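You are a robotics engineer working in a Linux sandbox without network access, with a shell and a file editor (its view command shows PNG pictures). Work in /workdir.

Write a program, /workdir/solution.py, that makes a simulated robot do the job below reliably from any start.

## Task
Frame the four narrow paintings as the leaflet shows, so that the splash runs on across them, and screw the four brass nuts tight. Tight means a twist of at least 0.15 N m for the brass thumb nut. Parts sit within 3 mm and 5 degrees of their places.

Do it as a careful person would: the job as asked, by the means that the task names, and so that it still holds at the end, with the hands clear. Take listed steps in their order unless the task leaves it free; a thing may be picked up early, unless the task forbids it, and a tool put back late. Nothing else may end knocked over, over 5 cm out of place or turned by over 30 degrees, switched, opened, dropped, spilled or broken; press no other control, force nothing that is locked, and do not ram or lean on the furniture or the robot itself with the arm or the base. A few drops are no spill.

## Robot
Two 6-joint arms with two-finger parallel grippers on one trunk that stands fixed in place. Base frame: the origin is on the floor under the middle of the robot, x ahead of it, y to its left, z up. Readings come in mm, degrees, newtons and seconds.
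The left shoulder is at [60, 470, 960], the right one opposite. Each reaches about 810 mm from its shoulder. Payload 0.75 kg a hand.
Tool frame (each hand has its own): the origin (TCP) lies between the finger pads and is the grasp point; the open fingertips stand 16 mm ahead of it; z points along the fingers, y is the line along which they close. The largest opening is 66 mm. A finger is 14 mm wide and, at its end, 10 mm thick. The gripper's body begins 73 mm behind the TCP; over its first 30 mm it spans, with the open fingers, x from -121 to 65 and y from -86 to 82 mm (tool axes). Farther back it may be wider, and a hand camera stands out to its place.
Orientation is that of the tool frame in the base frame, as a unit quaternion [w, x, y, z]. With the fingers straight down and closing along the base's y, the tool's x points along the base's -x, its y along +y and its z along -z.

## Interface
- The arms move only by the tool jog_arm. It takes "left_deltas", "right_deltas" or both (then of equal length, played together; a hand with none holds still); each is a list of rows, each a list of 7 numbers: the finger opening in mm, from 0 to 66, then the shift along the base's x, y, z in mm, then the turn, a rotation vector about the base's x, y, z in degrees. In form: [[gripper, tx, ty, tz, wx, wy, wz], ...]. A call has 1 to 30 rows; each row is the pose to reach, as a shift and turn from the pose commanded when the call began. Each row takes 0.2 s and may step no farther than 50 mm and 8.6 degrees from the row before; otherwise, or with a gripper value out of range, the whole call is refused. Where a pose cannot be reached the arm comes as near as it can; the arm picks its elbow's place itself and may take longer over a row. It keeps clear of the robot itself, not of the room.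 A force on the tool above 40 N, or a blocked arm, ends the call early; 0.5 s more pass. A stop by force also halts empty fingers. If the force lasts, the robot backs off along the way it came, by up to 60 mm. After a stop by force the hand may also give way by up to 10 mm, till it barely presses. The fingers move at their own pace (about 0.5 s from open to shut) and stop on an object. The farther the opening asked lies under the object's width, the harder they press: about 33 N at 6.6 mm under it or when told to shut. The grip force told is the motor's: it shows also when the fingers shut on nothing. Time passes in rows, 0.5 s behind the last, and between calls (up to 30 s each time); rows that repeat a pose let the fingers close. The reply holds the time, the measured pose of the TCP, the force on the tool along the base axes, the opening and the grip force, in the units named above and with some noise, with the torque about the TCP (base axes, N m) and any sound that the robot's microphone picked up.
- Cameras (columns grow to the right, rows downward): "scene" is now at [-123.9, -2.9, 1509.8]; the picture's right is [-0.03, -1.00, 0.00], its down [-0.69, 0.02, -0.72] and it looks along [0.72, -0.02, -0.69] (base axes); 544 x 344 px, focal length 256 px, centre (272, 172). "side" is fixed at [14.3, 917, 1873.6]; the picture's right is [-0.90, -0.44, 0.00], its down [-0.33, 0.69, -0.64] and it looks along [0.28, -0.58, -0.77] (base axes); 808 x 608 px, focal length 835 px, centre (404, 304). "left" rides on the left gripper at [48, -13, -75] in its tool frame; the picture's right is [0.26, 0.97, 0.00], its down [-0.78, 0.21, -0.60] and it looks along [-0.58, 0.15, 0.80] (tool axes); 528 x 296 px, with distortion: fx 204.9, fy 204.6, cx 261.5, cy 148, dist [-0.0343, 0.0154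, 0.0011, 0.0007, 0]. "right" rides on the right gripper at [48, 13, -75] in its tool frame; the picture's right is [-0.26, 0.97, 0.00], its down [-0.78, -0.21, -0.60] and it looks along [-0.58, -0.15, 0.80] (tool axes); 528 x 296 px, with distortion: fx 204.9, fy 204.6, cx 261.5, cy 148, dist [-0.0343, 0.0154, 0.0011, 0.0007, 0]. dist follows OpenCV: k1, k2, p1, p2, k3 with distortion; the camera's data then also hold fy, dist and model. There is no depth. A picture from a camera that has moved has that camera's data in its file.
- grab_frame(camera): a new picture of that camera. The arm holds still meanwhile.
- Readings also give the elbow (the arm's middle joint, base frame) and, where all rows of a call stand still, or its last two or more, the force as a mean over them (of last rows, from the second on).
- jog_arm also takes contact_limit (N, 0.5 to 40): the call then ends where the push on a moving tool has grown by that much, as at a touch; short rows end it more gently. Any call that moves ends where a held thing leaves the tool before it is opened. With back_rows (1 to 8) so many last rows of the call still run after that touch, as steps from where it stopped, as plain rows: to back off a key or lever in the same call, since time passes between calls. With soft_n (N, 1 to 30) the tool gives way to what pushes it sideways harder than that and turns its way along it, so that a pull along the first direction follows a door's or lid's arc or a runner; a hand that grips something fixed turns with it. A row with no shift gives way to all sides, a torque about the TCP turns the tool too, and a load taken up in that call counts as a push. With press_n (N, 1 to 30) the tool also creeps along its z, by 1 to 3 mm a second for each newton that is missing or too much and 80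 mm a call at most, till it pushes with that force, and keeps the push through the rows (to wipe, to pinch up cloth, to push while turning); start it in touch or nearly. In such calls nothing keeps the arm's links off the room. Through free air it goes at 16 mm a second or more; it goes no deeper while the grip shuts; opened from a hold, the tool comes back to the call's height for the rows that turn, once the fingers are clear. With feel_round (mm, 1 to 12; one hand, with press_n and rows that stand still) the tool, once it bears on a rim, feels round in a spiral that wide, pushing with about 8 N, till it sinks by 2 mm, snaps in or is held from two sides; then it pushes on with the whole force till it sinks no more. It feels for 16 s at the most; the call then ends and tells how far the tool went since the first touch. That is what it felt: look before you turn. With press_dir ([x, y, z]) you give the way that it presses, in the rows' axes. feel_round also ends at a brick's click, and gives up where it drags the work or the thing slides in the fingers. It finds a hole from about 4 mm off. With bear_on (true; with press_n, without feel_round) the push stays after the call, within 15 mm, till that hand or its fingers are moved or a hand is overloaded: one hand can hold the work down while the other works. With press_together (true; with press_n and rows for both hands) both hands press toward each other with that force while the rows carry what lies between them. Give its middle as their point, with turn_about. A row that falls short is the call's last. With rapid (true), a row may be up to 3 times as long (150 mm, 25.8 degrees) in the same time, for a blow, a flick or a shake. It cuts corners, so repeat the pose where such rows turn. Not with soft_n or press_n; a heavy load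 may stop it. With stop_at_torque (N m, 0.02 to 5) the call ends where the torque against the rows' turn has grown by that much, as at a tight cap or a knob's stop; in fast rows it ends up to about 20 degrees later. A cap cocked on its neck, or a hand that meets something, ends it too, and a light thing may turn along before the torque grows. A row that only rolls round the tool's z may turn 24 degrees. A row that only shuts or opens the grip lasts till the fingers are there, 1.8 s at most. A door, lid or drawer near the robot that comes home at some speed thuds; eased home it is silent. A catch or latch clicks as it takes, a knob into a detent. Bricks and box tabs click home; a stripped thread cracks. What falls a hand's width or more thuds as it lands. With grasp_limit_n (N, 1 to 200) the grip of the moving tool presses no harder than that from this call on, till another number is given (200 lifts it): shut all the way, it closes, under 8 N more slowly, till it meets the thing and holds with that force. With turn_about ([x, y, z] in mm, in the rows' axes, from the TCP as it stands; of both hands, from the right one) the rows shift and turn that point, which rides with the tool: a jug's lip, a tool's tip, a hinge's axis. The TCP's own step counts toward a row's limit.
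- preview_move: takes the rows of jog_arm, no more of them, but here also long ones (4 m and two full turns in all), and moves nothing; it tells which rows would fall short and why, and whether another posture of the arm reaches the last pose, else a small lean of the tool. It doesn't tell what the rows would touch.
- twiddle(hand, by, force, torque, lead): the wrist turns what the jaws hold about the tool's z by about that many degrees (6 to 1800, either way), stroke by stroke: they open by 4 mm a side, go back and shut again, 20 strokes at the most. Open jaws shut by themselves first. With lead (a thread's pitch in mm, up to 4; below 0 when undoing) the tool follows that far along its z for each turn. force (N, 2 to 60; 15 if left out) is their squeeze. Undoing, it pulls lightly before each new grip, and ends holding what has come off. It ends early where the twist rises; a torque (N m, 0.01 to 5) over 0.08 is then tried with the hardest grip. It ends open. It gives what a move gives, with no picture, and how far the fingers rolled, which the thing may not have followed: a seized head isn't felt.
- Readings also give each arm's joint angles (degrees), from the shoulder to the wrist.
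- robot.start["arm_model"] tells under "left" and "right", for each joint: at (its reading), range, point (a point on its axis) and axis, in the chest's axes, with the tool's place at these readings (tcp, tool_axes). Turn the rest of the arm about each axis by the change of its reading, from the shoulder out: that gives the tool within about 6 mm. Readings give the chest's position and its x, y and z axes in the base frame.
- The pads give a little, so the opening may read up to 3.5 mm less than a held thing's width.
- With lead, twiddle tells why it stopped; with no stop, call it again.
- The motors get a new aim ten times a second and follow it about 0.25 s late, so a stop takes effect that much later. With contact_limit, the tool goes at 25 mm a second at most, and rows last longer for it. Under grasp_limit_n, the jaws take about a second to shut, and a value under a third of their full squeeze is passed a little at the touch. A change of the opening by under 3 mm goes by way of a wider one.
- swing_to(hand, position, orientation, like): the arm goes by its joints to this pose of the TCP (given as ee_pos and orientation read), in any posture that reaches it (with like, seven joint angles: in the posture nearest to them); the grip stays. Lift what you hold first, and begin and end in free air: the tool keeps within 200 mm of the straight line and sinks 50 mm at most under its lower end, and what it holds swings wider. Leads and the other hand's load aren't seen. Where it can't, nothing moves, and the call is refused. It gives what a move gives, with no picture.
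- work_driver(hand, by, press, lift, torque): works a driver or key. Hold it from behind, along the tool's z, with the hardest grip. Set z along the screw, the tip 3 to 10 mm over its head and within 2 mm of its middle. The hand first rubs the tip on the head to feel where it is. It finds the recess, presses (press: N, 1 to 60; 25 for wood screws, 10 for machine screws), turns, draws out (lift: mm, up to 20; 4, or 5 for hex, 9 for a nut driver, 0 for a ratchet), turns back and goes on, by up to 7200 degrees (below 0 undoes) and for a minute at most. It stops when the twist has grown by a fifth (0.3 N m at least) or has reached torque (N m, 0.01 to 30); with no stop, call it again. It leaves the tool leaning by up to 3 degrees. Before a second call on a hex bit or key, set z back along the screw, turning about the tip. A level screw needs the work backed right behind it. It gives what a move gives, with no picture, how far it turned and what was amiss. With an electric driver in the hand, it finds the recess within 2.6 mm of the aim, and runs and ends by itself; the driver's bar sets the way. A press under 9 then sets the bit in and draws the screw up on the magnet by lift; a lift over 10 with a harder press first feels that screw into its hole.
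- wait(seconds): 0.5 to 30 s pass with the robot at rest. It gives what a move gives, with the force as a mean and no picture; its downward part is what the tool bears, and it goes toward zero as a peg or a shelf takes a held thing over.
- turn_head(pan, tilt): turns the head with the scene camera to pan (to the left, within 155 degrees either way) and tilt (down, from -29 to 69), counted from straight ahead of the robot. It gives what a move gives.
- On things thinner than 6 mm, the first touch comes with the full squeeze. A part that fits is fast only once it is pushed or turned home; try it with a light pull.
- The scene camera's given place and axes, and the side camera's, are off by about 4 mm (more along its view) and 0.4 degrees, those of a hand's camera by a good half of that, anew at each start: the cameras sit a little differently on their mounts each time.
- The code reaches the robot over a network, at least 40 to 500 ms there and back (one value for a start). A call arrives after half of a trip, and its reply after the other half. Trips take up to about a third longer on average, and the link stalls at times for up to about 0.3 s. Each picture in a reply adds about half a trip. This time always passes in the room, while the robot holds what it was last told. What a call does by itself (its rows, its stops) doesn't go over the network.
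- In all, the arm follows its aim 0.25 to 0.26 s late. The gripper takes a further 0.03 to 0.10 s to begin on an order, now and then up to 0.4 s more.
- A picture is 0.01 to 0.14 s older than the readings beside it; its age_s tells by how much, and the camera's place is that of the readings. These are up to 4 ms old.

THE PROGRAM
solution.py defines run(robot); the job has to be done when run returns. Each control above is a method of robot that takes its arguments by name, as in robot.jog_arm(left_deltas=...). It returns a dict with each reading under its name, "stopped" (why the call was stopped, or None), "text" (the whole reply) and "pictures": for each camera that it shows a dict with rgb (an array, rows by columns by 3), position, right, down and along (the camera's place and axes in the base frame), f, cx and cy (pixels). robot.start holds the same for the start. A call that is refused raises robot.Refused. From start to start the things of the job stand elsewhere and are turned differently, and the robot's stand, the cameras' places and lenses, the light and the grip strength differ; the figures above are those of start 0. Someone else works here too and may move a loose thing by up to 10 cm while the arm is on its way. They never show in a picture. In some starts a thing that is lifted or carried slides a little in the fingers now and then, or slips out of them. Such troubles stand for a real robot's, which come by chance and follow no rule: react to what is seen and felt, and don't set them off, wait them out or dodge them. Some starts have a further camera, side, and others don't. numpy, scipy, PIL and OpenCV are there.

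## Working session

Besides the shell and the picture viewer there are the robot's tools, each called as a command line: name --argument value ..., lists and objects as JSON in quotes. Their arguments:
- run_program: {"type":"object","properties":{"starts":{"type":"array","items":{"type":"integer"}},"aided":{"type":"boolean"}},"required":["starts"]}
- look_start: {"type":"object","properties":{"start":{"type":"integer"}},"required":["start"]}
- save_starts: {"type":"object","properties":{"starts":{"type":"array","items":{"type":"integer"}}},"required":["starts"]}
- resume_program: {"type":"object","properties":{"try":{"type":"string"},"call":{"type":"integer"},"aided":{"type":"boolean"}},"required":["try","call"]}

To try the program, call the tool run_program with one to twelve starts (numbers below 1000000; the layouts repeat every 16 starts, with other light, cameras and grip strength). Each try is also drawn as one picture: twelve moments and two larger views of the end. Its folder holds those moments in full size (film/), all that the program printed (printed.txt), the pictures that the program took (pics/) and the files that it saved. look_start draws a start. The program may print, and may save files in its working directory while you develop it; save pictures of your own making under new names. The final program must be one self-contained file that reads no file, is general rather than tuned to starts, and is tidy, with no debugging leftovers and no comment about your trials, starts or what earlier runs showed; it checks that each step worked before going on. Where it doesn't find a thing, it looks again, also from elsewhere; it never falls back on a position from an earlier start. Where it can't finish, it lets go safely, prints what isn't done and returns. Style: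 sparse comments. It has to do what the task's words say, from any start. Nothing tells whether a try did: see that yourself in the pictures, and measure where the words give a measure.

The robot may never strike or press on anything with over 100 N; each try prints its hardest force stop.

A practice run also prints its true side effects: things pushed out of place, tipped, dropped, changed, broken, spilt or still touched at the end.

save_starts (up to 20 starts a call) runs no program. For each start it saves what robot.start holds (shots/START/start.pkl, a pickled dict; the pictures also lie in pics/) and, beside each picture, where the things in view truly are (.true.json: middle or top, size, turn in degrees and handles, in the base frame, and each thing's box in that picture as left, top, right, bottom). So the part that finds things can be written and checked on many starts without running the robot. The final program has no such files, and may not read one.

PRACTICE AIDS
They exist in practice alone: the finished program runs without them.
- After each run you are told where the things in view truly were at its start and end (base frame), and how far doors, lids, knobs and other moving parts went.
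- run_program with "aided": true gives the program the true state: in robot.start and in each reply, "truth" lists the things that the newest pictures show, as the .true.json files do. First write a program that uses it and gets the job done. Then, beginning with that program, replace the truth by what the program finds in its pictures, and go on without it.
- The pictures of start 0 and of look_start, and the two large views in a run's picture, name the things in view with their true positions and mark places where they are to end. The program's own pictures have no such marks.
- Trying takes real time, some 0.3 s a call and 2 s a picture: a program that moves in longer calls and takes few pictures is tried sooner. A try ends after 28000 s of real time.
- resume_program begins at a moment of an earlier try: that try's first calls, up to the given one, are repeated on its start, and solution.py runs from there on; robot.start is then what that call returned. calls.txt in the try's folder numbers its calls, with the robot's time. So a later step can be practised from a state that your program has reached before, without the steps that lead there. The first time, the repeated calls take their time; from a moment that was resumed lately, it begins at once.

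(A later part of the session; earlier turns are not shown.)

```bash
cd /workdir; cat dev/src/00_geometry.py dev/src/10_shapes.py dev/src/20_vision.py
```

```text
"""Frames four paintings: blocks, paintings, long rails, short rails, thumb nuts.

Lengths are in mm and angles in degrees. A pose is a 4 x 4 matrix. A part's frame has its origin
in the middle of its underside and x along its length.
"""
import functools
import itertools
from dataclasses import dataclass

import cv2
import numpy as np
from scipy.optimize import least_squares
from scipy.spatial import ConvexHull
from scipy.spatial.transform import Rotation


class Trouble(Exception):
    """A step that did not work."""


# ---------------------------------------------------------------- geometry

def pose(shift=(0, 0, 0), turn=(0, 0, 0)):
    T = np.eye(4)
    T[:3, :3] = cv2.Rodrigues(np.radians(np.asarray(turn, float)))[0]
    T[:3, 3] = shift
    return T


def flat(x, y, z, yaw=0):
    return pose((x, y, z), (0, 0, yaw))


def inv(T):
    out = np.eye(4)
    out[:3, :3] = T[:3, :3].T
    out[:3, 3] = -T[:3, 3] @ T[:3, :3]
    return out


def apply(T, points):
    return np.asarray(points, float) @ T[:3, :3].T + T[:3, 3]


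def moved(T, shift):
    return pose(shift) @ T


def raised(T, height):
    return moved(T, (0, 0, height))


def turned(T, turn):
    """T turned about its own origin, by a rotation vector in the outer axes."""
    out = pose(turn=turn) @ T
    out[:3, 3] = T[:3, 3]
    return out


def rotvec(R):
    return Rotation.from_matrix(R[:3, :3]).as_rotvec(degrees=True)


def gap(A, B):
    """Shift and turn from A to B, in A's axes."""
    D = inv(A) @ B
    return np.r_[D[:3, 3], rotvec(D)]


def yaw_of(T):
    return np.degrees(np.arctan2(T[1, 0], T[0, 0]))


def tilt_of(T):
    return np.degrees(np.arccos(min(abs(T[2, 2]), 1)))


def levelled(T):
    return flat(*T[:3, 3], yaw_of(T))


def unit(v):
    return v / (np.linalg.norm(v, axis=-1, keepdims=True) + 1e-12)


def ramp(value, zero, one):
    return np.clip((value - zero) / (one - zero), 0, 1)


def grid(*axes):
    return np.stack(np.meshgrid(*axes, indexing='ij'), -1).reshape(-1, len(axes)).astype(float)


def span(half, step):
    return np.linspace(-half, half, 2 * int(np.ceil(half / step)) + 1)


# ---------------------------------------------------------------- the parts

def cuboid(length, width, low, high, x=0, chamfer=0):
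    levels = [(0, low), (0, high - chamfer), (chamfer, high)] if chamfer else [(0, low), (0, high)]
    return np.array([(x + a * (length / 2 - c), b * (width / 2 - c), z)
                     for c, z in levels for a in (-1, 1) for b in (-1, 1)], float)


def lathe(profile, x=0, y=0, sides=16):
    angles = np.arange(sides) * 2 * np.pi / sides
    return np.array([(x + r * np.cos(a), y + r * np.sin(a), z) for r, z in profile for a in angles])


def edge_samples(corners, step=4):
    """Rows of point, tangent, the two faces' normals and the length that the point stands for."""
    hull = ConvexHull(corners)
    normals, rows = hull.equations[:, :3], []
    for i, triangle in enumerate(hull.simplices):
        for k, j in enumerate(hull.neighbors[i]):
            if j > i and normals[i] @ normals[j] < 0.9999:
                a, b = corners[np.delete(triangle, k)]
                length = np.linalg.norm(b - a)
                count = int(np.ceil(length / step))
                rows += [np.r_[a + (n + 0.5) / count * (b - a), (b - a) / length,
                               normals[i], normals[j], length / count] for n in range(count)]
    return np.array(rows)


FACES = ('canvas', 'light', 'bore')  # sought at the edge of the top face, not at the outline


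class Shape:
    """Convex pieces, each with the colour that its outline is sought in (or None)."""

    def __init__(self, *pieces):
        self.colours = [colour for _, colour in pieces]
        self.boxes = np.array([(corners.min(0), corners.max(0)) for corners, _ in pieces])
        self.length, self.width, self.height = self.boxes[:, 1].max(0) - self.boxes[:, 0].min(0)
        self.edges = []
        for k, (corners, colour) in enumerate(pieces):
            rows = edge_samples(corners)
            if colour in FACES:
                self.edges.append(rows[rows[:, 2] > corners[:, 2].max() - 0.1] * np.r_[np.ones(12), 1 + 2 * (colour == 'bore')])
            else:
                self.edges.append(rows[distance_to(np.delete(self.boxes, k, 0), rows[:, :3]) > 0.1])

    def outline(self, eye):
        """For each piece the edge samples that bound it as seen from the eye."""
        for k, (rows, colour) in enumerate(zip(self.edges, self.colours)):
            ray = eye - rows[:, :3]
            facing = [(ray * rows[:, n:n + 3]).sum(1) > 0 for n in (6, 9)]
            if colour in FACES:
                yield k, rows
            elif colour:
                yield k, rows[facing[0] != facing[1]]

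    def hides(self, points, eye, but=None):
        """Which of the points have a piece between them and the eye."""
        boxes = self.boxes if but is None else np.delete(self.boxes, but, 0)
        ray = unit(eye - points)[:, None, None] + 1e-9
        t = (boxes + [[-0.7], [0.7]] - points[:, None, None]) / ray
        enter, leave = t.min(2).max(2), t.max(2).min(2)
        return ((enter < leave) & (leave > 2.5)).any(1)


def distance_to(boxes, points):
    if not len(boxes):
        return np.full(len(points), np.inf)
    out = np.maximum(boxes[:, 0] - points[:, None], points[:, None] - boxes[:, 1])
    return (np.linalg.norm(np.maximum(out, 0), axis=2) + np.minimum(out.max(2), 0)).min(1)


@functools.cache
def rail(length, lap_low, bores=True):
    ends = (10 - length / 2, length / 2 - 10)
    return Shape((cuboid(length - 40, 20, 0, 24), 'rail'),
                 *[(cuboid(20, 20, lap_low, lap_low + 12, x), 'rail') for x in ends],
                 *[(lathe([(3.5, lap_low + 11), (3.5, lap_low + 12)], x, sides=20), 'bore') for x in ends if bores])


PLATE = 6
ROWS = (97.5, 32.5, -32.5, -97.5)
STUDS = [(x, y) for x in (97, -97) for y in (144.5, -144.5)]
BOARD = Shape((cuboid(214, 309, 0, PLATE), 'dark'),
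              *[(lathe([(4, PLATE), (4, 15.5), (2.5, 17)], x, y, 12), 'pale') for x in (-40, 40) for y in ROWS],
              *[(lathe([(3, PLATE), (3, 38), (2.2, 39)], x, y, 12), 'steel') for x, y in STUDS])
SHAPES = {
    'board': BOARD,
    'block': Shape((cuboid(129, 29, 0, 15, chamfer=1.5), 'pine')),
    'painting': Shape((cuboid(150, 50, 0, 16), 'canvas')),
    'long rail': rail(309, 0),
    'short rail': rail(214, 12),
    'nut': Shape((lathe([(10.5, 0), (10.5, 14), (8.5, 16)], sides=24), 'brass')),
}

COUNTS = {'painting': 4, 'long rail': 2, 'short rail': 2, 'block': 4, 'nut': 4}
MAT_TOP, TABLE_TOP = 746, 740


@dataclass(eq=False)
class Part:
    kind: str
    pose: np.ndarray
    state: str = 'loose'
    panel: int = None

    @property
    def shape(self):
        return SHAPES[self.kind]

    @property
    def on_board(self):
        """The shape with the edges that show against the backboard."""
        if 'rail' in self.kind:
            return rail(self.shape.length, self.shape.boxes[1, 0, 2], bores=False)
        return light_outline(self.panel) if self.kind == 'painting' else self.shape


def plan_distance(kind, T, points):
    """How far the points are outside a part's ground plan."""
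    half = np.array([SHAPES[kind].length, SHAPES[kind].width]) / 2
    return distance_to(np.array([[-half, half]]), apply(inv(T), points)[:, :2])


@functools.cache
def plan_points(kind):
    points = grid(span(SHAPES[kind].length / 2, 6), span(SHAPES[kind].width / 2, 6), [0])
    return points[np.linalg.norm(points, axis=1) < 12] if kind == 'nut' else points


def apart(kind, T, other, U):
    """The room between two parts in plan; below zero where they overlap."""
    return plan_distance(other, U, apply(T, plan_points(kind))).min()


# ---------------------------------------------------------------- seeing

FINGER = [
    np.array([(8.6, 0, 15.7), (-1.4, 0, 15.7), (8.6, 1, 15.7), (-1.4, 1, 15.7), (21.5, 21, -45),
              (21.5, 25.7, -45), (-22.4, 6, -45), (-22.4, 25.7, -45)]),
    np.array([(x, y, z) for x, z in ((22.2, -40), (27, -45.7), (27, -53), (22.2, -59)) for y in (21, 26.5)]
             + [(x, y, z) for x, z in ((-22.4, -45), (-27, -70)) for y in (6, 26)] + [(20, 25, -66)]),
]
FINGERTIP = Shape((np.array([(3.6 + s * x, y, z) for x, thick, z in ((5, 1, 15.7), (13.2, 15, -20))
                             for y in (0.2, thick) for s in (-1, 1)]), 'dark'),
                  (cuboid(30, 40, -30, -20, x=3.6), None))


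class View:
    """A picture, the pose of its camera and what is hidden in it."""

    def __init__(self, picture, camera=None):
        self.rgb = picture['rgb'].astype(np.float32)
        self.focal = np.array([picture['f'], picture.get('fy', picture['f'])])
        self.centre = np.array([picture['cx'], picture['cy']])
        self.lens = picture.get('dist', np.zeros(5))
        if camera is None:
            camera = pose(picture['position'])
            axes = np.transpose([picture['right'], picture['down'], picture['along']])
            camera[:3, :3] = Rotation.from_matrix(axes).as_matrix()
        self.camera = camera
        self.free = np.zeros(self.rgb.shape[:2], np.float32)
        self.free[2:-2, 2:-2] = 1
        self.smooth = cv2.GaussianBlur(self.rgb, (0, 0), 0.6)
        log = np.log(self.smooth + 4)
        self.tone = np.dstack([log[..., 0] - log[..., 1], log[..., 1] - log[..., 2], log[..., 1]])
        self.colours = {}

    @property
    def eye(self):
        return self.camera[:3, 3]

    def project(self, points):
        P = (points - self.eye) @ self.camera[:3, :3]
        depth = np.maximum(P[..., 2], 1e-3)
        x, y = np.clip(P[..., 0] / depth, -9, 9), np.clip(P[..., 1] / depth, -9, 9)
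        k1, k2, p1, p2, k3 = self.lens
        r2 = np.minimum(x * x + y * y, 4)
        gain = 1 + r2 * (k1 + r2 * (k2 + r2 * k3))
        return np.stack([x * gain + 2 * p1 * x * y + p2 * (r2 + 2 * x * x),
                         y * gain + 2 * p2 * x * y + p1 * (r2 + 2 * y * y)], -1) * self.focal + self.centre

    @staticmethod
    def read(image, pixels):
        uv = pixels.reshape(-1, 2).astype(np.float32)
        padded = np.zeros((-(-(len(uv) + 1) // 512) * 512, 2), np.float32)
        padded[:len(uv)] = uv
        values = cv2.remap(image, padded.reshape(-1, 512, 2), None, cv2.INTER_LINEAR)
        return values.reshape(-1, *image.shape[2:])[:len(uv)].reshape(pixels.shape[:-1] + image.shape[2:])

    def sees(self, points):
        return self.read(self.free, self.project(points)) > 0.99

    def cover(self, solids, margin):
        mask = np.zeros(self.free.shape, np.uint8)
        for corners in solids:
            cv2.fillConvexPoly(mask, cv2.convexHull(np.round(self.project(corners)).astype(np.int32)), 1)
        self.free[cv2.dilate(mask, cv2.getStructuringElement(cv2.MORPH_ELLIPSE, (2 * margin + 1,) * 2)) > 0] = 0

    def cover_fingers(self, tool, opening, margin):
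        self.cover([apply(tool, (piece + (0, opening / 2, 0)) * (1, side, 1))
                    for piece in FINGER for side in (-1, 1)], margin)

    def mat_tint(self, ground):
        """The commonest tint at the ground points that are not dark, and how many have it."""
        tones = self.read(self.tone, self.project(ground[self.sees(ground)]))
        if len(tones) < 50:
            return 0, None
        tints = tones[tones[:, 2] > np.percentile(tones[:, 2], 85) - 0.7, :2]
        alike = np.linalg.norm(tints[::len(tints) // 200 + 1, None] - tints, axis=2) < 0.035
        most = alike[alike.sum(1).argmax()]
        return most.sum(), np.median(tints[most], 0)

    def sort_colours(self, tint, ground):
        """Rates each pixel for each material, against the mat's tint and brightness."""
        tones = self.read(self.tone, self.project(ground[self.sees(ground)])) - (*tint, 0)
        levels = np.r_[tones[np.linalg.norm(tones[:, :2], axis=1) < 0.05, 2],
                       tones[np.linalg.norm(tones[:, :2] + 0.155, axis=1) < 0.05, 2] - 0.2]
        level = np.median(levels[levels > 4.4]) if (levels > 4.4).sum() > 30 else 5
        red, yellow, light = np.moveaxis(self.tone - (*tint, level), 2, 0).astype(np.float32)
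        golden = yellow - red
        grey = ramp(red + yellow, -0.1, -0.2) * ramp(golden, 0.09, 0.05)
        dark = ramp(light, -0.35, -0.85) * ramp(red + yellow, 0.15, -0.05)
        gold = ramp(golden, 0.17, 0.3) * ramp(red, -0.2, -0.12)
        rail = ramp(red, 0.045, 0.095) * ramp(golden, 0.24, 0.15)
        self.colours = {
            'dark': dark,
            'pale': 1 - dark,
            'steel': grey * (1 - dark),
            'light': ramp(light, -0.3, 0.15),
            'brass': np.maximum(gold, cv2.morphologyEx(gold, cv2.MORPH_CLOSE, np.ones((27, 27))) * ramp(light, 0.25, 0.4)),
            'pine': ramp(golden, 0.04, 0.085) * ramp(golden, 0.3, 0.22) * ramp(red, 0.11, 0.085) * (1 - dark),
            'rail': rail,
            'bore': 1 - rail * ramp(light, -1.1, -0.6),
            'canvas': np.minimum(grey * (0.35 + 0.65 * ramp(light, 0.28, 0.48)) + ramp(golden, 0.06, 0.2)
                                 * ramp(red - 0.3 * golden, 0.02, -0.02) + ramp(light, -0.2, -0.6) * grey, 1),
        }

    def find_edges(self, pixels, normals, colour, radius):
        """Along each normal: where the colour ends, and how sure that is."""
        steps = np.arange(-radius - 2, radius + 2.1, 0.5)
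        line = pixels[:, None] + steps[:, None] * normals[:, None]
        rgb, share = self.read(self.smooth, line), self.read(self.colours[colour], line)
        slope = np.linalg.norm(rgb[:, 5:-3] - rgb[:, 3:-5], axis=2)
        slope *= self.read(self.free, line[:, 4:-4])
        fall = np.clip(share[:, :-8] - share[:, 8:], 0, 1)
        peak = (slope[:, 1:-1] >= slope[:, :-2]) & (slope[:, 1:-1] > slope[:, 2:])
        merit = peak * (np.minimum(slope, 30) ** 0.5 * (0.1 + fall) / (1 + (steps[4:-4] / radius) ** 2))[:, 1:-1]
        row, best = np.arange(len(line)), merit.argmax(1) + 1
        a, b, c = (slope[row, best + k] for k in (-1, 0, 1))
        offset = steps[best + 4] + 0.25 * np.clip((c - a) / (2 * b - a - c + 1e-6), -1, 1)
        return offset, peak[row, best - 1] * ramp(b, 2, 10) * ramp(fall[row, best], -0.15, 0.35)


@dataclass
class Fit:
    pose: np.ndarray
    information: np.ndarray
    match: float
    ends: float
    seen: float


def fit(view, members, guess, sigma, radii=(4, 2, 2), others=()):
    """Fits a rigid group of (shape, pose in the group) to the edges in the picture.

    sigma is the doubt about the guess in its own axes; others are (shape, pose) that may hide it.
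    """
    T, prior = guess, np.diag(1 / np.square(sigma))
    nudges = [pose(d[:3], d[3:]) for d in 0.01 * np.eye(6)]
    for radius in radii:
        points, normals, goals, weights, lengths = trace(view, members, T, radius, others)
        if len(points) < 4:
            return Fit(guess, np.zeros((6, 6)), 0, 0, 0)
        across = lambda X: (view.project(apply(X, points)) * normals).sum(1)
        for scale in (radius, radius / 2, radius / 3, radius / 3):
            now = across(T)
            slopes = np.transpose([across(T @ nudge) - now for nudge in nudges]) / 0.01
            weighted = slopes.T * weights * lengths / 5 / (1 + ((goals - now) / scale) ** 2) ** 2
            information = weighted @ slopes / 0.7 ** 2
            step = np.linalg.solve(information + prior, weighted @ (goals - now) / 0.7 ** 2 - prior @ gap(guess, T))
            T = T @ pose(step[:3], step[3:])
    hit = ramp(weights, 0.05, 0.3) * ramp(abs(goals - across(T)), 1.5, 0.7)
    lengthwise = lengths * slopes[:, 0] ** 2
    return Fit(T, information, np.average(hit, weights=lengths), (hit @ lengthwise + 1) / (lengthwise.sum() + 1),
               lengths.sum())


def best_fit(fits):
    """The best of the fits; a very good one ends the search."""
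    tried = []
    for found in fits:
        tried.append(found)
        if found.match > 0.88 and found.ends > 0.75:
            break
    return max(tried, key=lambda found: 2 * found.match + found.ends)


def trace(view, members, T, radius, others):
    """The group's visible outline points, and where the picture has an edge near each."""
    placed = [(shape, T @ place) for shape, place in members]
    eyes = [apply(inv(X), view.eye) for _, X in placed + list(others)]
    rows = [np.zeros((0, 8))]
    for n, (shape, X) in enumerate(placed):
        pieces = list(shape.outline(eyes[n]))
        edges = np.vstack([e[~shape.hides(e[:, :3], eyes[n], but=k)] for k, e in pieces])
        colours = np.concatenate([np.repeat(shape.colours[k], (~shape.hides(e[:, :3], eyes[n], but=k)).sum())
                                  for k, e in pieces])
        points = apply(X, edges[:, :3])
        keep = view.sees(points)
        for m, (other, Y) in enumerate(placed + list(others)):
            if m != n:
                keep[keep] = ~other.hides(apply(inv(Y), points[keep]), eyes[m])
        for colour in set(colours[keep]):
            e, P = edges[keep & (colours == colour)], points[keep & (colours == colour)]
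            pixels = view.project(P)
            along = (view.project(P + 0.1 * e[:, 3:6] @ X[:3, :3].T) - pixels) / 0.1
            outward = e[:, 6:9] + e[:, 9:12]
            if colour in FACES:
                outward[:, 2] = 0
            normals = unit(along[:, ::-1] * (1, -1))
            normals *= np.sign(((view.project(P + 0.1 * outward @ X[:3, :3].T) - pixels) * normals).sum(1))[:, None]
            offsets, weights = view.find_edges(pixels, normals, colour, radius)
            lengths = np.minimum(np.linalg.norm(along, axis=1) * e[:, 12], 6)
            rows.append(np.c_[apply(inv(T), P), normals, (pixels * normals).sum(1) + offsets, weights, lengths])
    rows = np.vstack(rows)
    return rows[:, :3], rows[:, 3:5], rows[:, 5], rows[:, 6], rows[:, 7]


def find_stud(view, seat):
    """The nut's seat, moved to where the picture shows the stud; None if it does not show."""
    places = grid(span(8, 0.5), span(8, 0.5), [4.5])
    for _ in range(2):
        points = apply(seat, places[np.linalg.norm(places[:, :2], axis=1) < 8])
        steel = view.read(view.colours['steel'], view.project(points)) * view.sees(points)
        if not 15 < steel.sum() / 4 < 90:
            return None
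        seat = moved(seat, np.average(points, 0, steel) - points.mean(0))
    return seat


@functools.cache
def rim(kind, inset):
    """Points round a part's ground plan, with their outward normals and the part's span in z."""
    shape = SHAPES[kind]
    if kind == 'nut':
        normals = lathe([(1, 0)], sides=12)[:, :2]
        points = normals * shape.width / 2
    else:
        half = np.array([shape.length, shape.width]) / 2
        sides = [(x, s * half[1], 0, s) for x in np.linspace(6 - half[0], half[0] - 6, 11) for s in (-1, 1)]
        across = np.linspace(6 - half[1], half[1] - 6, 9 if kind == 'board' else 3)
        table = np.array(sides + [(s * half[0], y, s, 0) for y in across for s in (-1, 1)])
        points, normals = table[:, :2], table[:, 2:]
    boxes = shape.boxes[:1] if kind == 'board' else shape.boxes
    under = [boxes[np.argmin([distance_to(b[None, :, :2], p[None])[0] for b in boxes])] for p in points]
    return points - inset * normals, normals, np.array(under)[:, :, 2]


def rate(view, kind, places, margin):
    """How well each place (x, y, z, yaw) has the kind's colour inside and not around it, up to 1."""
    places = np.asarray(places, np.float32)
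    colour = view.colours[SHAPES[kind].colours[0]]
    cos, sin = np.cos(np.radians(places[:, 3:])), np.sin(np.radians(places[:, 3:]))
    spin = lambda v: np.stack([cos * v[:, 0] - sin * v[:, 1], sin * v[:, 0] + cos * v[:, 1]], -1)
    inner, normals, heights = rim(kind, min(margin, SHAPES[kind].width / 3))
    inner, outer = (places[:, None, :2] + spin(p) for p in (inner, rim(kind, -margin)[0]))
    near = (spin(normals) * (view.eye[:2] - outer)).sum(-1) > 0
    inside = view.project(np.dstack([inner, places[:, 2:3] + heights[:, 1]]))
    outside = view.project(np.dstack([outer, places[:, 2:3] + np.where(near, heights[:, 0], heights[:, 1])]))
    weights = np.where(abs(normals[:, 0]) > 0.99, 2.5, 1) if kind != 'nut' else np.ones(len(normals))
    seen_in, seen_out = view.read(view.free, inside) * weights, view.read(view.free, outside) * weights
    filled = (view.read(colour, inside) * seen_in).sum(1) / (seen_in.sum(1) + 1)
    spilt = (view.read(colour, outside) * seen_out).sum(1) / (seen_out.sum(1) + 1)
    return (filled - spilt) * ramp(np.minimum(seen_in.sum(1), seen_out.sum(1)) / weights.sum(), 0.1, 0.35)


def climb(view, kind, place, steps, margin):
    """Improves a place step by step; steps are (mm, degrees)."""
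    for shift, turn in steps:
        turns = span(turn, turn) if kind != 'nut' else [0]
        trials = place + grid(span(2 * shift, shift), span(2 * shift, shift), [0], turns)
        score = rate(view, kind, trials, margin)
        level = score >= score.max() - 0.01
        place = trials[level].mean(0)
    return place, score.max()
```

```bash
cd /workdir; cat dev/src/25_splash.py dev/src/30_arm.py dev/src/40_calibrate.py dev/src/45_bench.py
```

```text
# The leaflet's picture from above, one block for each painting: white, black (#), gold (O), mixed.
SPLASH = """
    .... .... ..o. ooOO
    .... .... ..Oo OoOx
    .... .... .ooO x:OO
    .... ...o xxoO ooOO
    .... ...: xxxO o.oo
    .::. oo.: #xx: o...
    :##x ##:: .xx. o...
    .### ##xx ooO. ....
    :o## ##:x x... ....
    #:## ##:: :... ....
    x:## ##:. .... ....
    :xo: ##:. .... ....
"""
PAINTS = {'.': (1, 1, 1), ':': (0.62, 0.62, 0.63), '#': (0.25, 0.25, 0.27),
          'o': (0.95, 0.87, 0.66), 'O': (0.9, 0.74, 0.33), 'x': (0.6, 0.52, 0.3)}
PANELS = np.array([[PAINTS[c] for c in row] for row in SPLASH.split()]).reshape(12, 4, 4, 3).swapaxes(0, 1)


def panel_misfit(view, T):
    """How unlike each panel the painting at T looks: as it lies, and turned round."""
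    points = apply(T, grid(np.linspace(72, -72, 36), np.linspace(22, -22, 12), [16]))
    rgb, seen = view.read(view.smooth, view.project(points)), view.sees(points)
    white = np.median(rgb[rgb[:, 2] >= np.percentile(rgb[:, 2], 75)], 0)
    cells = (rgb / white).reshape(12, 3, 4, 3, 3).mean((1, 3))
    seen = seen.reshape(12, 3, 4, 3).all((1, 3))
    return np.transpose([(np.square(PANELS[:, ::way, ::way] - cells).sum(3) * seen).sum((1, 2)) for way in (1, -1)])


@functools.cache
def light_outline(panel):
    """A painting's shape with only those edges that stand out against the dark backboard."""
    shape = Shape((cuboid(150, 50, 0, 16), 'light'))
    x, y = shape.edges[0][:, :2].T
    rows = [np.clip((75 + reach - x) // 12.5, 0, 11).astype(int) for reach in (-5, 5)]
    column = np.clip((25 - y) // 12.5, 0, 3).astype(int)
    shape.edges[0] = shape.edges[0][np.all([PANELS[panel][row, column, 0] > 0.8 for row in rows], 0)]
    return shape


# ---------------------------------------------------------------- the arms

DOWN = pose(turn=(0, 180, 0))
UPPER_ARM, FOREARM, HAND = np.array([59.55, 0, 300]), 300, 199.7
REACH = 598
JOINT_RANGE = np.array([(-170, -100, 15, -100, 15, -170), (170, 69.5, 172, 100, 122, 170)])
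MOUNT = {'left': pose((47.67, -12.68, -75), (-31.18, -23.98, 72.42)),
         'right': pose((47.67, 12.68, -75), (-25.71, -33.37, 100.78))}
# Doubt about the joint zeros, the arm's stand (shift, turn) and the camera's mount (shift, turn).
DOUBT = np.array([0.7, 0.7, 0.7, 3.5, 3.5, 3.5, 10, 10, 6, 0.4, 0.4, 0.7, 3, 2, 3, 0.25, 0.25, 0.25])


def orientation(quaternion):
    w, x, y, z = quaternion
    return Rotation.from_quat([x, y, z, w]).as_rotvec(degrees=True)


class Arm:
    """One arm. `error` maps its readings to true poses; `aim` is the commanded joint angles."""

    def __init__(self, robot, side):
        self.robot, self.side = robot, side
        self.sign = 1 if side == 'left' else -1
        self.shoulder = np.array([60, 470 * self.sign, 960.0])
        self.rest = flat(250, 570 * self.sign, 960) @ DOWN
        self.error = np.zeros(len(DOUBT))
        self.grip = 66
        self.take(robot.start)
        self.aim = None

    def chain(self, q):
        s = self.sign
        return (pose(self.shoulder, (0, 0, -s * q[0])) @ pose(turn=(0, q[1], 0))
                @ pose(UPPER_ARM, (0, q[2] - 90, 0)) @ pose((FOREARM, 0, 0), (-s * q[3], 0, 0))
                @ pose(turn=(0, q[4], 0)) @ pose(turn=(-s * q[5], 0, 0)) @ pose((HAND, 0, 0), (0, 90, 0)))

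    def unchain(self, T):
        x, y, z, tcp = np.moveaxis(T[..., :3, :], (-1, -2), (0, 1))
        wrist = ((tcp - HAND * z).T - self.shoulder).T
        a, b = np.linalg.norm(UPPER_ARM), FOREARM
        d = np.minimum(np.linalg.norm(wrist, axis=0), a + b - 0.5)
        bend = np.arctan2(UPPER_ARM[0], UPPER_ARM[2])
        pan = np.arctan2(wrist[1], wrist[0])
        rise = np.arctan2(wrist[2], np.hypot(*wrist[:2])) + np.arccos((a * a + d * d - b * b) / (2 * a * d))
        elbow = np.pi - np.arccos((a * a + b * b - d * d) / (2 * a * b)) + bend
        dip = elbow - rise - bend
        ahead = np.array([np.cos(pan) * np.cos(dip), np.sin(pan) * np.cos(dip), -np.sin(dip)])
        beside = np.array([-np.sin(pan), np.cos(pan), 0 * pan])
        roll = np.arctan2((beside * z).sum(0), -(np.cross(ahead, beside, axis=0) * z).sum(0))
        pitch = np.arccos(np.clip((ahead * z).sum(0), -1, 1))
        spin = np.arctan2((ahead * y).sum(0), -(ahead * x).sum(0))
        s = self.sign
        return np.degrees(np.stack([-s * pan, np.pi / 2 - rise - bend, elbow, -s * roll, pitch, -s * spin], -1))

    def stand(self, error):
        return pose(self.shoulder + error[6:9], error[9:12]) @ pose(-self.shoulder)

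    def tool_at(self, q, error):
        return self.stand(error) @ self.chain(q + error[:6])

    def camera_at(self, q, error):
        return self.tool_at(q, error) @ turned(moved(MOUNT[self.side], error[12:15]), error[15:])

    @property
    def tool(self):
        return self.tool_at(self.q, self.error)

    def joints(self, T):
        return self.unchain(inv(self.stand(self.error)) @ T) - self.error[:6]

    def stretch(self, T):
        """How far the wrist is from the shoulder; it counts more where the upper arm gets no lower."""
        wrist = T[..., :3, 3] - HAND * T[..., :3, 2] - self.shoulder - self.error[6:9]
        radius, height = np.hypot(wrist[..., 0], wrist[..., 1]), wrist[..., 2]
        return np.maximum(np.hypot(radius, height), np.hypot(np.maximum(radius - 300, 0), height - 58) + 298)

    def reaches(self, T):
        q = self.joints(T)
        return (self.stretch(T) <= REACH) & ((q > JOINT_RANGE[0]) & (q < JOINT_RANGE[1])).all(-1)

    def within_reach(self, T):
        """T, drawn level toward the shoulder as far as need be."""
        back = np.r_[unit((self.shoulder - T[:3, 3] + HAND * T[:3, 2])[:2]), 0]
        for _ in range(200):
            if self.stretch(T) <= REACH:
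                break
            T = moved(T, 2 * back)
        return T

    def take(self, reply):
        """Takes in a reply; the rounded joint angles and tool pose together give finer angles."""
        coarse = np.delete(reply[self.side + '_joint angles'], 2)
        read = pose(reply[self.side + '_ee_pos'], orientation(reply[self.side + '_orientation']))
        scale = np.array([0.1, 0.1, 0.1, 0.05, 0.05, 0.05])
        miss = lambda q: np.r_[gap(read, self.chain(q)) / scale, (q - coarse) / 0.04]
        slopes = np.transpose([miss(coarse + d) - miss(coarse) for d in 0.01 * np.eye(6)]) / 0.01
        self.q = coarse - np.linalg.lstsq(slopes, miss(coarse), rcond=None)[0]
        self.opening = reply[self.side + '_opening']
        self.reply = reply

    def play(self, q):
        """Where gravity leaves each joint from its aim, and how far friction holds it either way."""
        radius = np.hypot(*(apply(self.chain(q), (0, 0, -HAND)) - self.shoulder)[:2]) - 280
        low = np.array([-0.18, radius / 700, -0.2, -0.25, -0.25, -0.28])
        high = np.array([0.18, 1.7 + radius / 225, 0.88, 0.25, 0.25, 0.28])
        return (low + high) / 2, (high - low) / 2

    def jog(self, rows, **options):
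        """Plays the rows; tells whether they ran to their end."""
        self.take(self.robot.jog_arm(**{self.side + '_deltas': np.array(rows, float).tolist()}, **options))
        stopped = self.reply['stopped']
        if stopped or 'out of reach' in self.reply['text']:
            self.aim = self.q - self.play(self.q)[0]
        if stopped and 'torque grew' not in stopped:
            raise Trouble(f'the {self.side} arm {stopped}')
        return not stopped

    def send(self, aims):
        while aims:
            start, rows = self.chain(self.aim), []
            for q in aims[:30]:
                T = self.chain(q)
                if rows and abs(q - self.aim).max() > 110:
                    break
                rows.append((self.grip, *(T - start)[:3, 3], *rotvec(T @ inv(start))))
            self.aim, aims = aims[len(rows) - 1], aims[len(rows):]
            self.jog(rows, rapid=True)

    def roll(self, angle, step, openings=None, **options):
        """Turns the last joint alone; openings are those for the way and for its end."""
        turn, axis = self.sign * (self.aim[5] - angle), self.chain(self.aim)[:3, 2]
        turns = np.linspace(0, turn, int(np.ceil(abs(turn) / step)) + 1)
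        way, self.grip = openings or (self.grip, self.grip)
        self.aim = np.r_[self.aim[:5], angle]
        return self.jog([(way, 0, 0, 0, *a * axis) for a in (*turns, turn)] + [(self.grip, 0, 0, 0, *turn * axis)], **options)

    def path(self, start, goal, step):
        """Joint angles along the straight line between two postures, turning about the vertical."""
        A, B = self.tool_at(start, self.error), self.tool_at(goal, self.error)
        yaw = self.sign * (goal - start) @ (-1, 0, 0, 0, 0, 1)
        yaw += rotvec(pose(turn=(0, 0, -yaw)) @ B @ inv(A))[2]
        shift, lean = (B - A)[:3, 3], rotvec(pose(turn=(0, 0, -yaw)) @ B @ inv(A))
        least = max(np.linalg.norm(shift) / step, (abs(goal - start) / (6, 6, 9, 10, 10, 14)).max(), 2)
        for count in itertools.count(int(np.ceil(least))):
            route = [start]
            for t in np.arange(1, count) / count:
                t *= 1.5 - 0.5 * t * t
                q = self.joints(self.within_reach(moved(turned(turned(A, t * lean), (0, 0, t * yaw)), t * shift)))
                q[5] += 360 * np.round((route[-1][5] - q[5]) / 360)
                route.append(np.clip(q, *JOINT_RANGE))
            route.append(goal)
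            turns = [np.linalg.norm(gap(self.chain(a), self.chain(b))[3:]) for a, b in zip(route, route[1:])]
            if max(turns) < 22 or count > 60:
                return route[1:]

    def follow(self, route, pressing=False):
        """Goes through the postures, aiming off against gravity and friction."""
        aims, last, way = [], self.q, np.zeros(6)
        for q in route + route[-1:]:
            going = abs(q - last) > 0.06
            way, last = np.where(going, np.sign(q - last), way), np.where(going, q, last)
            way[1] = 1 if pressing else way[1]
            sag, friction = self.play(q)
            aims.append(q - sag + way * friction)
        self.send(aims + [route[-1] - sag])

    def move(self, *poses, step=40):
        postures = [self.q] + [self.joints(T) for T in poses]
        self.follow([q for a, b in zip(postures, postures[1:]) for q in self.path(a, b, step)])

    def settle(self, T, points, tolerance):
        """Nudges the joints till the points (in the tool's frame) are where T has them, in plan."""
        for _ in range(5):
            miss = (apply(self.tool, points) - apply(T, points))[:, :2]
            if np.linalg.norm(miss, axis=1).max() < tolerance:
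                return
            self.follow([self.joints(moved(T, (0, 0, np.clip(self.tool[2, 3] - T[2, 3], -1, 3))))])

    def feel(self, start, end, radius, sweep):
        """Sinks slowly from start to end while the light wrist joints alone circle and yaw."""
        way, route = gap(start, end), []
        for t in np.arange(1, 29) / 28:
            wrist = start @ pose(t * way[:3], t * way[3:]) @ pose((0, 0, -HAND))
            size, phase = (0.5 + t) * (t < 1), 8 * np.pi * t
            lean = np.r_[np.degrees(radius / HAND) * np.array([np.cos(phase), np.sin(phase)]), sweep * np.sin(0.75 * phase)]
            route.append(self.joints(turned(wrist, size * lean) @ pose((0, 0, HAND))))
        self.follow(route, pressing=True)

    def swing(self, T):
        """Goes by the joints, in free air; after it the commanded pose is known exactly."""
        q = self.joints(T)
        self.aim = q - self.play(q)[0]
        goal = self.chain(self.aim)
        x, y, z, w = Rotation.from_matrix(goal[:3, :3]).as_quat()
        self.take(self.robot.swing_to(hand=self.side, position=goal[:3, 3].tolist(),
                                      orientation=[float(v) for v in (w, x, y, z)],
                                      like=np.insert(self.aim, 2, 0).tolist()))

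    def set_grip(self, opening):
        self.grip = opening
        self.send([self.aim] * 2)

    def look(self, margin=4):
        view = View(self.robot.grab_frame(camera=self.side)['pictures'][self.side],
                    self.camera_at(self.q, self.error))
        if margin is not None:
            view.cover_fingers(self.tool, self.opening, margin)
        return view


# ---------------------------------------------------------------- calibration

# Yaw of the hand, its lean (about x, about y) and the camera's distance, for the left arm.
SIGHTINGS = [(-50, (0, 0), 330), (0, (0, 0), 230), (60, (-10, 0), 300), (115, (-15, -10), 240),
             (105, (5, -20), 200), (-60, (-25, 5), 170), (-130, (0, -15), 250), (-175, (-15, -10), 200)]


def leaning(arm, T, lean):
    """T turned so that the wrist comes toward the shoulder."""
    back = unit((arm.shoulder - T[:3, 3])[:2])
    return turned(T, lean * np.array([-back[1], back[0], 0]))


def sighting(arm, target, yaw, lean, distance):
    """A pose from which the free upper part of the hand's picture shows the target."""
    sight = MOUNT[arm.side] @ np.r_[distance * unit(np.array([0, -0.3, 1])), 1]
    T = turned(flat(*target, yaw) @ DOWN, (*lean, 0))
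    for extra in range(0, 21, 5):
        trial = leaning(arm, T, extra) @ pose(-sight[:3])
        if arm.stretch(trial) < REACH - 15:
            break
    return arm.within_reach(raised(trial, max(0, target[2] + 110 - trial[2, 3])))


def whitening(found, noise):
    covariance = np.linalg.inv(found.information + 1e-4 * np.eye(6)) + np.diag(np.square(noise))
    return np.linalg.cholesky(np.linalg.inv(covariance)).T


class Calibration:
    """Fits an arm's error to what its camera saw of the board and of its own fingers."""

    def __init__(self, arm, board):
        self.arm, self.board, self.terms = arm, board, []

    def add_fingers(self, view):
        arm, half = self.arm, self.arm.opening / 2
        tips = [(FINGERTIP, pose((0, half, 0))), (FINGERTIP, flat(7.2, -half, 0, 180))]
        found = fit(view, tips, arm.tool, [3, 2, 3, 0.3, 0.3, 0.3], (16, 10, 5, 2, 2))
        if found.match > 0.5:
            seen, q, W = inv(view.camera) @ found.pose, arm.q, whitening(found, [0.25] * 3 + [0.5] * 3)
            self.add(lambda e: W @ gap(seen, inv(arm.camera_at(q, e)) @ arm.tool_at(q, e)))
        return found.match > 0.5

    def add_board(self, view, first):
        arm = self.arm
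        guess = self.rough_board(view) if first else self.board
        found = fit(view, [(BOARD, np.eye(4))], guess, [15, 15, 15, 3, 3, 3], (14, 8, 4, 2, 2))
        good = found.match > 0.65 and found.seen > 250
        if good:
            seen, q, W = inv(view.camera) @ found.pose, arm.q, whitening(found, [0.3] * 3 + [0.08] * 3)
            self.add(lambda e: W @ gap(seen, inv(arm.camera_at(q, e)) @ self.board))
        return good

    def rough_board(self, view):
        """Tries the wrist's zeros in steps; gives the board as the present calibration would see it."""
        arm, assumed = self.arm, view.camera
        places = np.r_[self.board[:3, 3], yaw_of(self.board)] + grid(span(16, 8), span(16, 8), [0], [0])
        top = (-np.inf, None)
        for zeros in grid(*[span(7.5, 2.5)] * 3):
            view.camera = arm.camera_at(arm.q, arm.error + np.r_[0, 0, 0, zeros, np.zeros(12)])
            score = rate(view, 'board', places, 6) + rate(view, 'board', places, 15)
            if score.max() > top[0]:
                top = (score.max(), inv(view.camera) @ flat(*places[score.argmax()]))
        view.camera = assumed
        return assumed @ top[1]

    def add(self, term):
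        self.terms.append(term)
        misses = lambda e: np.concatenate([e / DOUBT] + [term(e) for term in self.terms])
        result = least_squares(misses, self.arm.error, loss='soft_l1', f_scale=2, x_scale=DOUBT, max_nfev=15)
        self.arm.error = result.x
        self.spread = np.sqrt(np.mean(result.fun[len(DOUBT):] ** 2))


# ---------------------------------------------------------------- the workbench

class Bench:
    """The mat and the standing leaflet, which lie round the place where the board is at first."""

    def __init__(self, board):
        self.origin = flat(*board[:2, 3], 0)
        self.mat = board[:2, 3] + np.array([(-140, -450), (230, 450)])
        self.area = board[:2, 3] + np.array([(-140, -660), (400, 660)])
        leaflet = [(x, y, z) for x, z in ((249, 741), (396, 1005), (440, 741)) for y in (-212, 212)]
        self.leaflet = ConvexHull(apply(self.origin, leaflet)).equations

    def inside_mat(self, points):
        """How far the points are inside the mat's edge."""
        return -distance_to(self.mat[None], np.asarray(points)[:, :2])

    def height(self, points):
        return np.where(self.inside_mat(points) > 0, MAT_TOP, TABLE_TOP)

    def ground(self, corners, step=8):
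        points = grid(np.arange(*corners[:, 0], step), np.arange(*corners[:, 1], step))
        return np.c_[points, self.height(points)]

    def from_leaflet(self, points):
        return (points @ self.leaflet[:, :3].T + self.leaflet[:, 3]).max(1)

    def candidates(self, view, kind, area, taken, count, level):
        """Places in the area that look like a part of the kind: (score, kind, pose)."""
        shape = SHAPES[kind]
        centres = self.ground(area, 3 if kind == 'nut' else 6)
        centres[:, 2] = level or centres[:, 2]
        tops = centres + (0, 0, shape.height)
        colour = view.read(view.colours[shape.colours[0]], view.project(tops))
        centres = centres[((colour > 0.5) | ~view.sees(tops)) & (self.from_leaflet(centres) > 5)]
        for other, U in taken:
            centres = centres[plan_distance(other, U, centres) > shape.width / 2 - 6]
        if not len(centres):
            return
        yaws = np.arange(0, 1 if kind == 'nut' else 180, 900 / shape.length)
        scores = np.array([rate(view, kind, np.c_[centres, np.full(len(centres), yaw)], 8) for yaw in yaws])
        places, scores = np.c_[centres, yaws[scores.argmax(0)]], scores.max(0)
        for _ in range(count + 5):
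            if scores.max() < 0.2:
                return
            best, turn = places[scores.argmax()], 300 / shape.length
            scores[np.linalg.norm(places[:, :2] - best[:2], axis=1) < max(shape.width * 0.7, 18)] = 0
            place, score = climb(view, kind, best, [(2.5, turn), (1.2, turn / 2)], 5 if view.eye[2] > 1200 else 3)
            yield score, kind, flat(*place)

    def detect(self, view, counts, area, taken=(), level=None):
        """Up to counts[kind] parts of each kind, clear of each other and of the taken (kind, pose)."""
        found = []
        for group in (['painting'], ['long rail', 'short rail', 'block'], ['nut']):
            offers = [offer for kind in group if counts.get(kind)
                      for offer in self.candidates(view, kind, area, list(taken) + found, counts[kind], level)]
            for score, kind, T in sorted(offers, key=lambda offer: -offer[0]):
                if (score > 0.36 and sum(k == kind for k, _ in found) < counts[kind]
                        and all(apart(kind, T, *rival) > -6 for rival in list(taken) + found)):
                    found.append((kind, T))
        return found

    def refine(self, view, kind, T, others):
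        """Fits a loose part's pose; at the mat's edge it may lie aslant."""
        inside = self.inside_mat(apply(T, plan_points(kind)))
        lean = 0.3 if inside.min() > 4 or inside.max() < -4 else 1
        tilts = np.minimum(lean ** 3 * 350 / np.array([SHAPES[kind].width, SHAPES[kind].length]), 8) + 0.2
        return fit(view, [(SHAPES[kind], np.eye(4))], T, [4, 4, 3.5 * lean, *tilts, 0.01 if kind == 'nut' else 3],
                   (6, 4, 2, 2), others)
```

```bash
cd /workdir; cat dev/src/50_plan.py
```

```text
# ---------------------------------------------------------------- planning

# How deep the fingertips go, where along the part they may hold it, and by how much they may roll.
DEPTH = {'block': 11, 'painting': 12, 'long rail': 12, 'short rail': 12, 'nut': 13}
OFFSETS = {'block': (27, 0, -15), 'painting': (37, 15, -10), 'long rail': (114,), 'short rail': (68,), 'nut': (0,)}
ROLLS = {'block': 12, 'painting': 10, 'long rail': 15, 'short rail': 15, 'nut': 12}
TURNS = {'block': (0, 180), 'painting': (0,), 'long rail': (0, 180), 'short rail': (0, 180),
         'nut': range(0, 360, 15)}
PITCHES = (0, 10, 20, 28, 35, 42, -10, -20)


@functools.cache
def grasps(kind):
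    """Poses of the tool in the part's frame, and their costs; the first is plumb."""
    tools, costs = [], []
    for yaw, offset, pitch in itertools.product((0, 180) if kind == 'painting' else (0,), OFFSETS[kind], PITCHES):
        tip = SHAPES[kind].height - DEPTH[kind] + 5 * abs(np.sin(np.radians(pitch)))
        middle = 0 if kind == 'nut' and not pitch else 3.6
        tools.append(flat(0, 0, tip, yaw) @ DOWN @ pose((offset, 0, 0), (0, -pitch, 0)) @ pose((-middle, 0, -15.7)))
        costs.append((pitch / 20) ** 2 + (pitch / 35) ** 8 + abs(offset - OFFSETS[kind][0]) / 30)
    return np.array(tools), np.array(costs)


def rolled(kind, roll):
    """The pose in which a part ends, in its own frame, when rolled fingers shut on it."""
    middle = SHAPES[kind].height - DEPTH[kind] / 2
    rise = SHAPES[kind].width / 2 * abs(np.sin(np.radians(roll)))
    return pose((0, 0, middle + rise), (roll, 0, 0)) @ pose((0, 0, -middle))


def hand_points(opening):
    """Points on the fingers and on the gripper's body, in the tool's frame."""
    fingers = [(3.6 + a * (5 + 0.23 * d), side * (opening / 2 + b * max(8, 1 + 0.41 * d)), 15.7 - d)
               for d in (0, 8, 18, 30, 45, 60) for a in (-1, 1) for b in (0, 1) for side in (-1, 1)]
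    body = [(x, side * y, -73) for x, y in ((-121, 25), (-35, 86), (35, 86), (65, 25), (75, 0)) for side in (-1, 1)]
    return np.array(fingers + body)


@dataclass
class Move:
    """One part to be carried: the grasp, and the part's poses as it is taken and as it is left."""
    part: Part
    arm: Arm
    grasp: np.ndarray
    turn: float
    roll: float
    goal: np.ndarray
    cost: float
    final: bool = False
    origin: tuple = None

    @property
    def taking(self):
        """The tool's pose on the part where that lies now."""
        T = self.part.pose if self.part.kind != 'nut' else flat(*self.part.pose[:3, 3])
        return T @ flat(0, 0, 0, self.turn) @ rolled(self.part.kind, self.roll) @ self.grasp


def lookout(arm, part, tool):
    """A pose, turned like the tool's, with the hand's camera above the part's near end."""
    T = flat(*part.pose[:3, 3], yaw_of(tool @ DOWN)) @ DOWN
    T = T @ pose((max(part.shape.length / 2 - 15, 25), 0, -part.shape.height))
    leans = (leaning(arm, T, lean) @ pose((0, 0, -105)) for lean in range(0, 31, 5))
    return arm.within_reach(min(leans, key=lambda T: max(arm.stretch(T), REACH - 5)))


class Planner:
    """Finds the way of one part to its seat: directly, or by a place where it is taken anew."""

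    def __init__(self, arms, bench, board, part, others):
        self.arms, self.bench, self.board, self.part, self.kind = arms, bench, board, part, part.kind
        self.others = [(BOARD, board)] + [(other.shape, other.pose) for other in others]

    def room(self, tools, opening):
        """The least distance of the hand from anything else, for each of the tool poses."""
        points = np.einsum('nij,pj->npi', tools[:, :3, :3], hand_points(opening)) + tools[:, None, :3, 3]
        points = points.reshape(-1, 3)
        room = np.minimum(points[:, 2] - self.bench.height(points) + 3, self.bench.from_leaflet(points) - 15)
        for shape, T in self.others:
            near = np.linalg.norm(points - T[:3, 3], axis=1) < np.hypot(shape.length, shape.width) / 2 + 40
            room[near] = np.minimum(room[near], distance_to(shape.boxes, apply(inv(T), points[near])))
        return room.reshape(len(tools), -1).min(1)

    def efforts(self, arm, T, taking):
        """For each grasp the least cost of having the part at T, and the turn and roll for that."""
        tools, _ = grasps(self.kind)
        rolls = ROLLS[self.kind] * np.array([0, 0.5, -0.5, 1, -1] if taking else [0])
        ways = np.array(list(itertools.product(TURNS[self.kind], rolls)))
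        T = flat(*T[:3, 3]) if self.kind == 'nut' else T
        poses = np.array([T @ flat(0, 0, 0, turn) @ rolled(self.kind, roll) @ tools for turn, roll in ways])
        costs = 2 * ramp(arm.stretch(poses), 560, REACH) + (arm.joints(poses)[..., 5] / 170) ** 2 + abs(ways[:, 1:]) / 3
        able = arm.reaches(poses) & (arm.stretch(poses) < REACH - 2)
        costs[~able] = np.inf
        if able.any():
            room = self.room(poses[able], SHAPES[self.kind].width + 4)
            costs[able] += np.where(room > 0.5, 2 * ramp(room, 8 if taking else 6, 0), np.inf)
        return costs.min(0), ways[costs.argmin(0)]

    def carry(self, arm, start, goal, final):
        """The cheapest move from the start's efforts to the goal, or None."""
        tools, costs = grasps(self.kind)
        (taking, ways), (leaving, turns) = start, self.efforts(arm, goal, False)
        costs = costs * (3 if self.kind == 'nut' else 1) + taking + leaving
        best = costs.argmin()
        if np.isfinite(costs[best]):
            goal = flat(*goal[:3, 3]) if self.kind == 'nut' else goal
            return Move(self.part, arm, tools[best], *ways[best], goal @ flat(0, 0, 0, turns[best, 0]), costs[best], final)

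    def direct(self, start, seat):
        moves = [self.carry(arm, self.efforts(arm, start, True), seat, True) for arm in self.arms]
        return min(filter(None, moves), key=lambda move: move.cost, default=None)

    def resting(self, T):
        """T at the height at which the part would lie firmly there, or None."""
        plan = plan_points(self.kind)
        points = apply(T, plan)
        ground, inside = self.bench.height(points), self.bench.inside_mat(points)
        near, under = np.where(inside > -5, MAT_TOP, ground) * 1.0, np.where(inside > 4, ground, TABLE_TOP) * 1.0
        for shape, X in self.others:
            for box in shape.boxes:
                outside = distance_to(box[None, :, :2], apply(inv(X), points)[:, :2])
                near[outside < 8] = np.maximum(near[outside < 8], X[2, 3] + box[1, 2])
                under[outside < -2] = np.maximum(under[outside < -2], X[2, 3] + box[1, 2])
        bearing = plan[under > near.max() - 1.5, :2] / (SHAPES[self.kind].length, SHAPES[self.kind].width)
        if all((bearing * corner > 0.2).all(1).any() for corner in itertools.product((-1, 1), repeat=2)):
            return flat(*T[:2, 3], near.max(), yaw_of(T))

    def stages(self):
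        """Places on the board that both arms reach, the nearest first."""
        yaws = {'nut': [0], 'painting': [0, 90, 180, 270]}.get(self.kind, [0, 90])
        places = [self.board @ flat(x, y, 0, yaw) for x, y, yaw in grid(span(75, 15), span(130, 6.5), yaws)]
        return sorted(places, key=lambda T: max(np.linalg.norm((T[:3, 3] - arm.shoulder)[:2]) for arm in self.arms))

    def by_stage(self, seat, places):
        starts = [(arm, self.efforts(arm, self.part.pose, True)) for arm in self.arms]
        starts = [(arm, start) for arm, start in starts if np.isfinite(start[0]).any()]
        found = []
        for T in itertools.islice(filter(lambda T: T is not None, map(self.resting, places)), 40 * bool(starts)):
            moves = [move for arm, start in starts if (move := self.carry(arm, start, T, False))]
            onward = moves and self.direct(T, seat)
            if onward:
                found.append(min(moves, key=lambda move: move.cost))
                found[-1].cost += onward.cost + 8
            if len(found) == 6:
                break
        return min(found, key=lambda move: move.cost, default=None)

    def plan(self, seat):
        return self.direct(self.part.pose, seat) or self.by_stage(seat, self.stages())
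```

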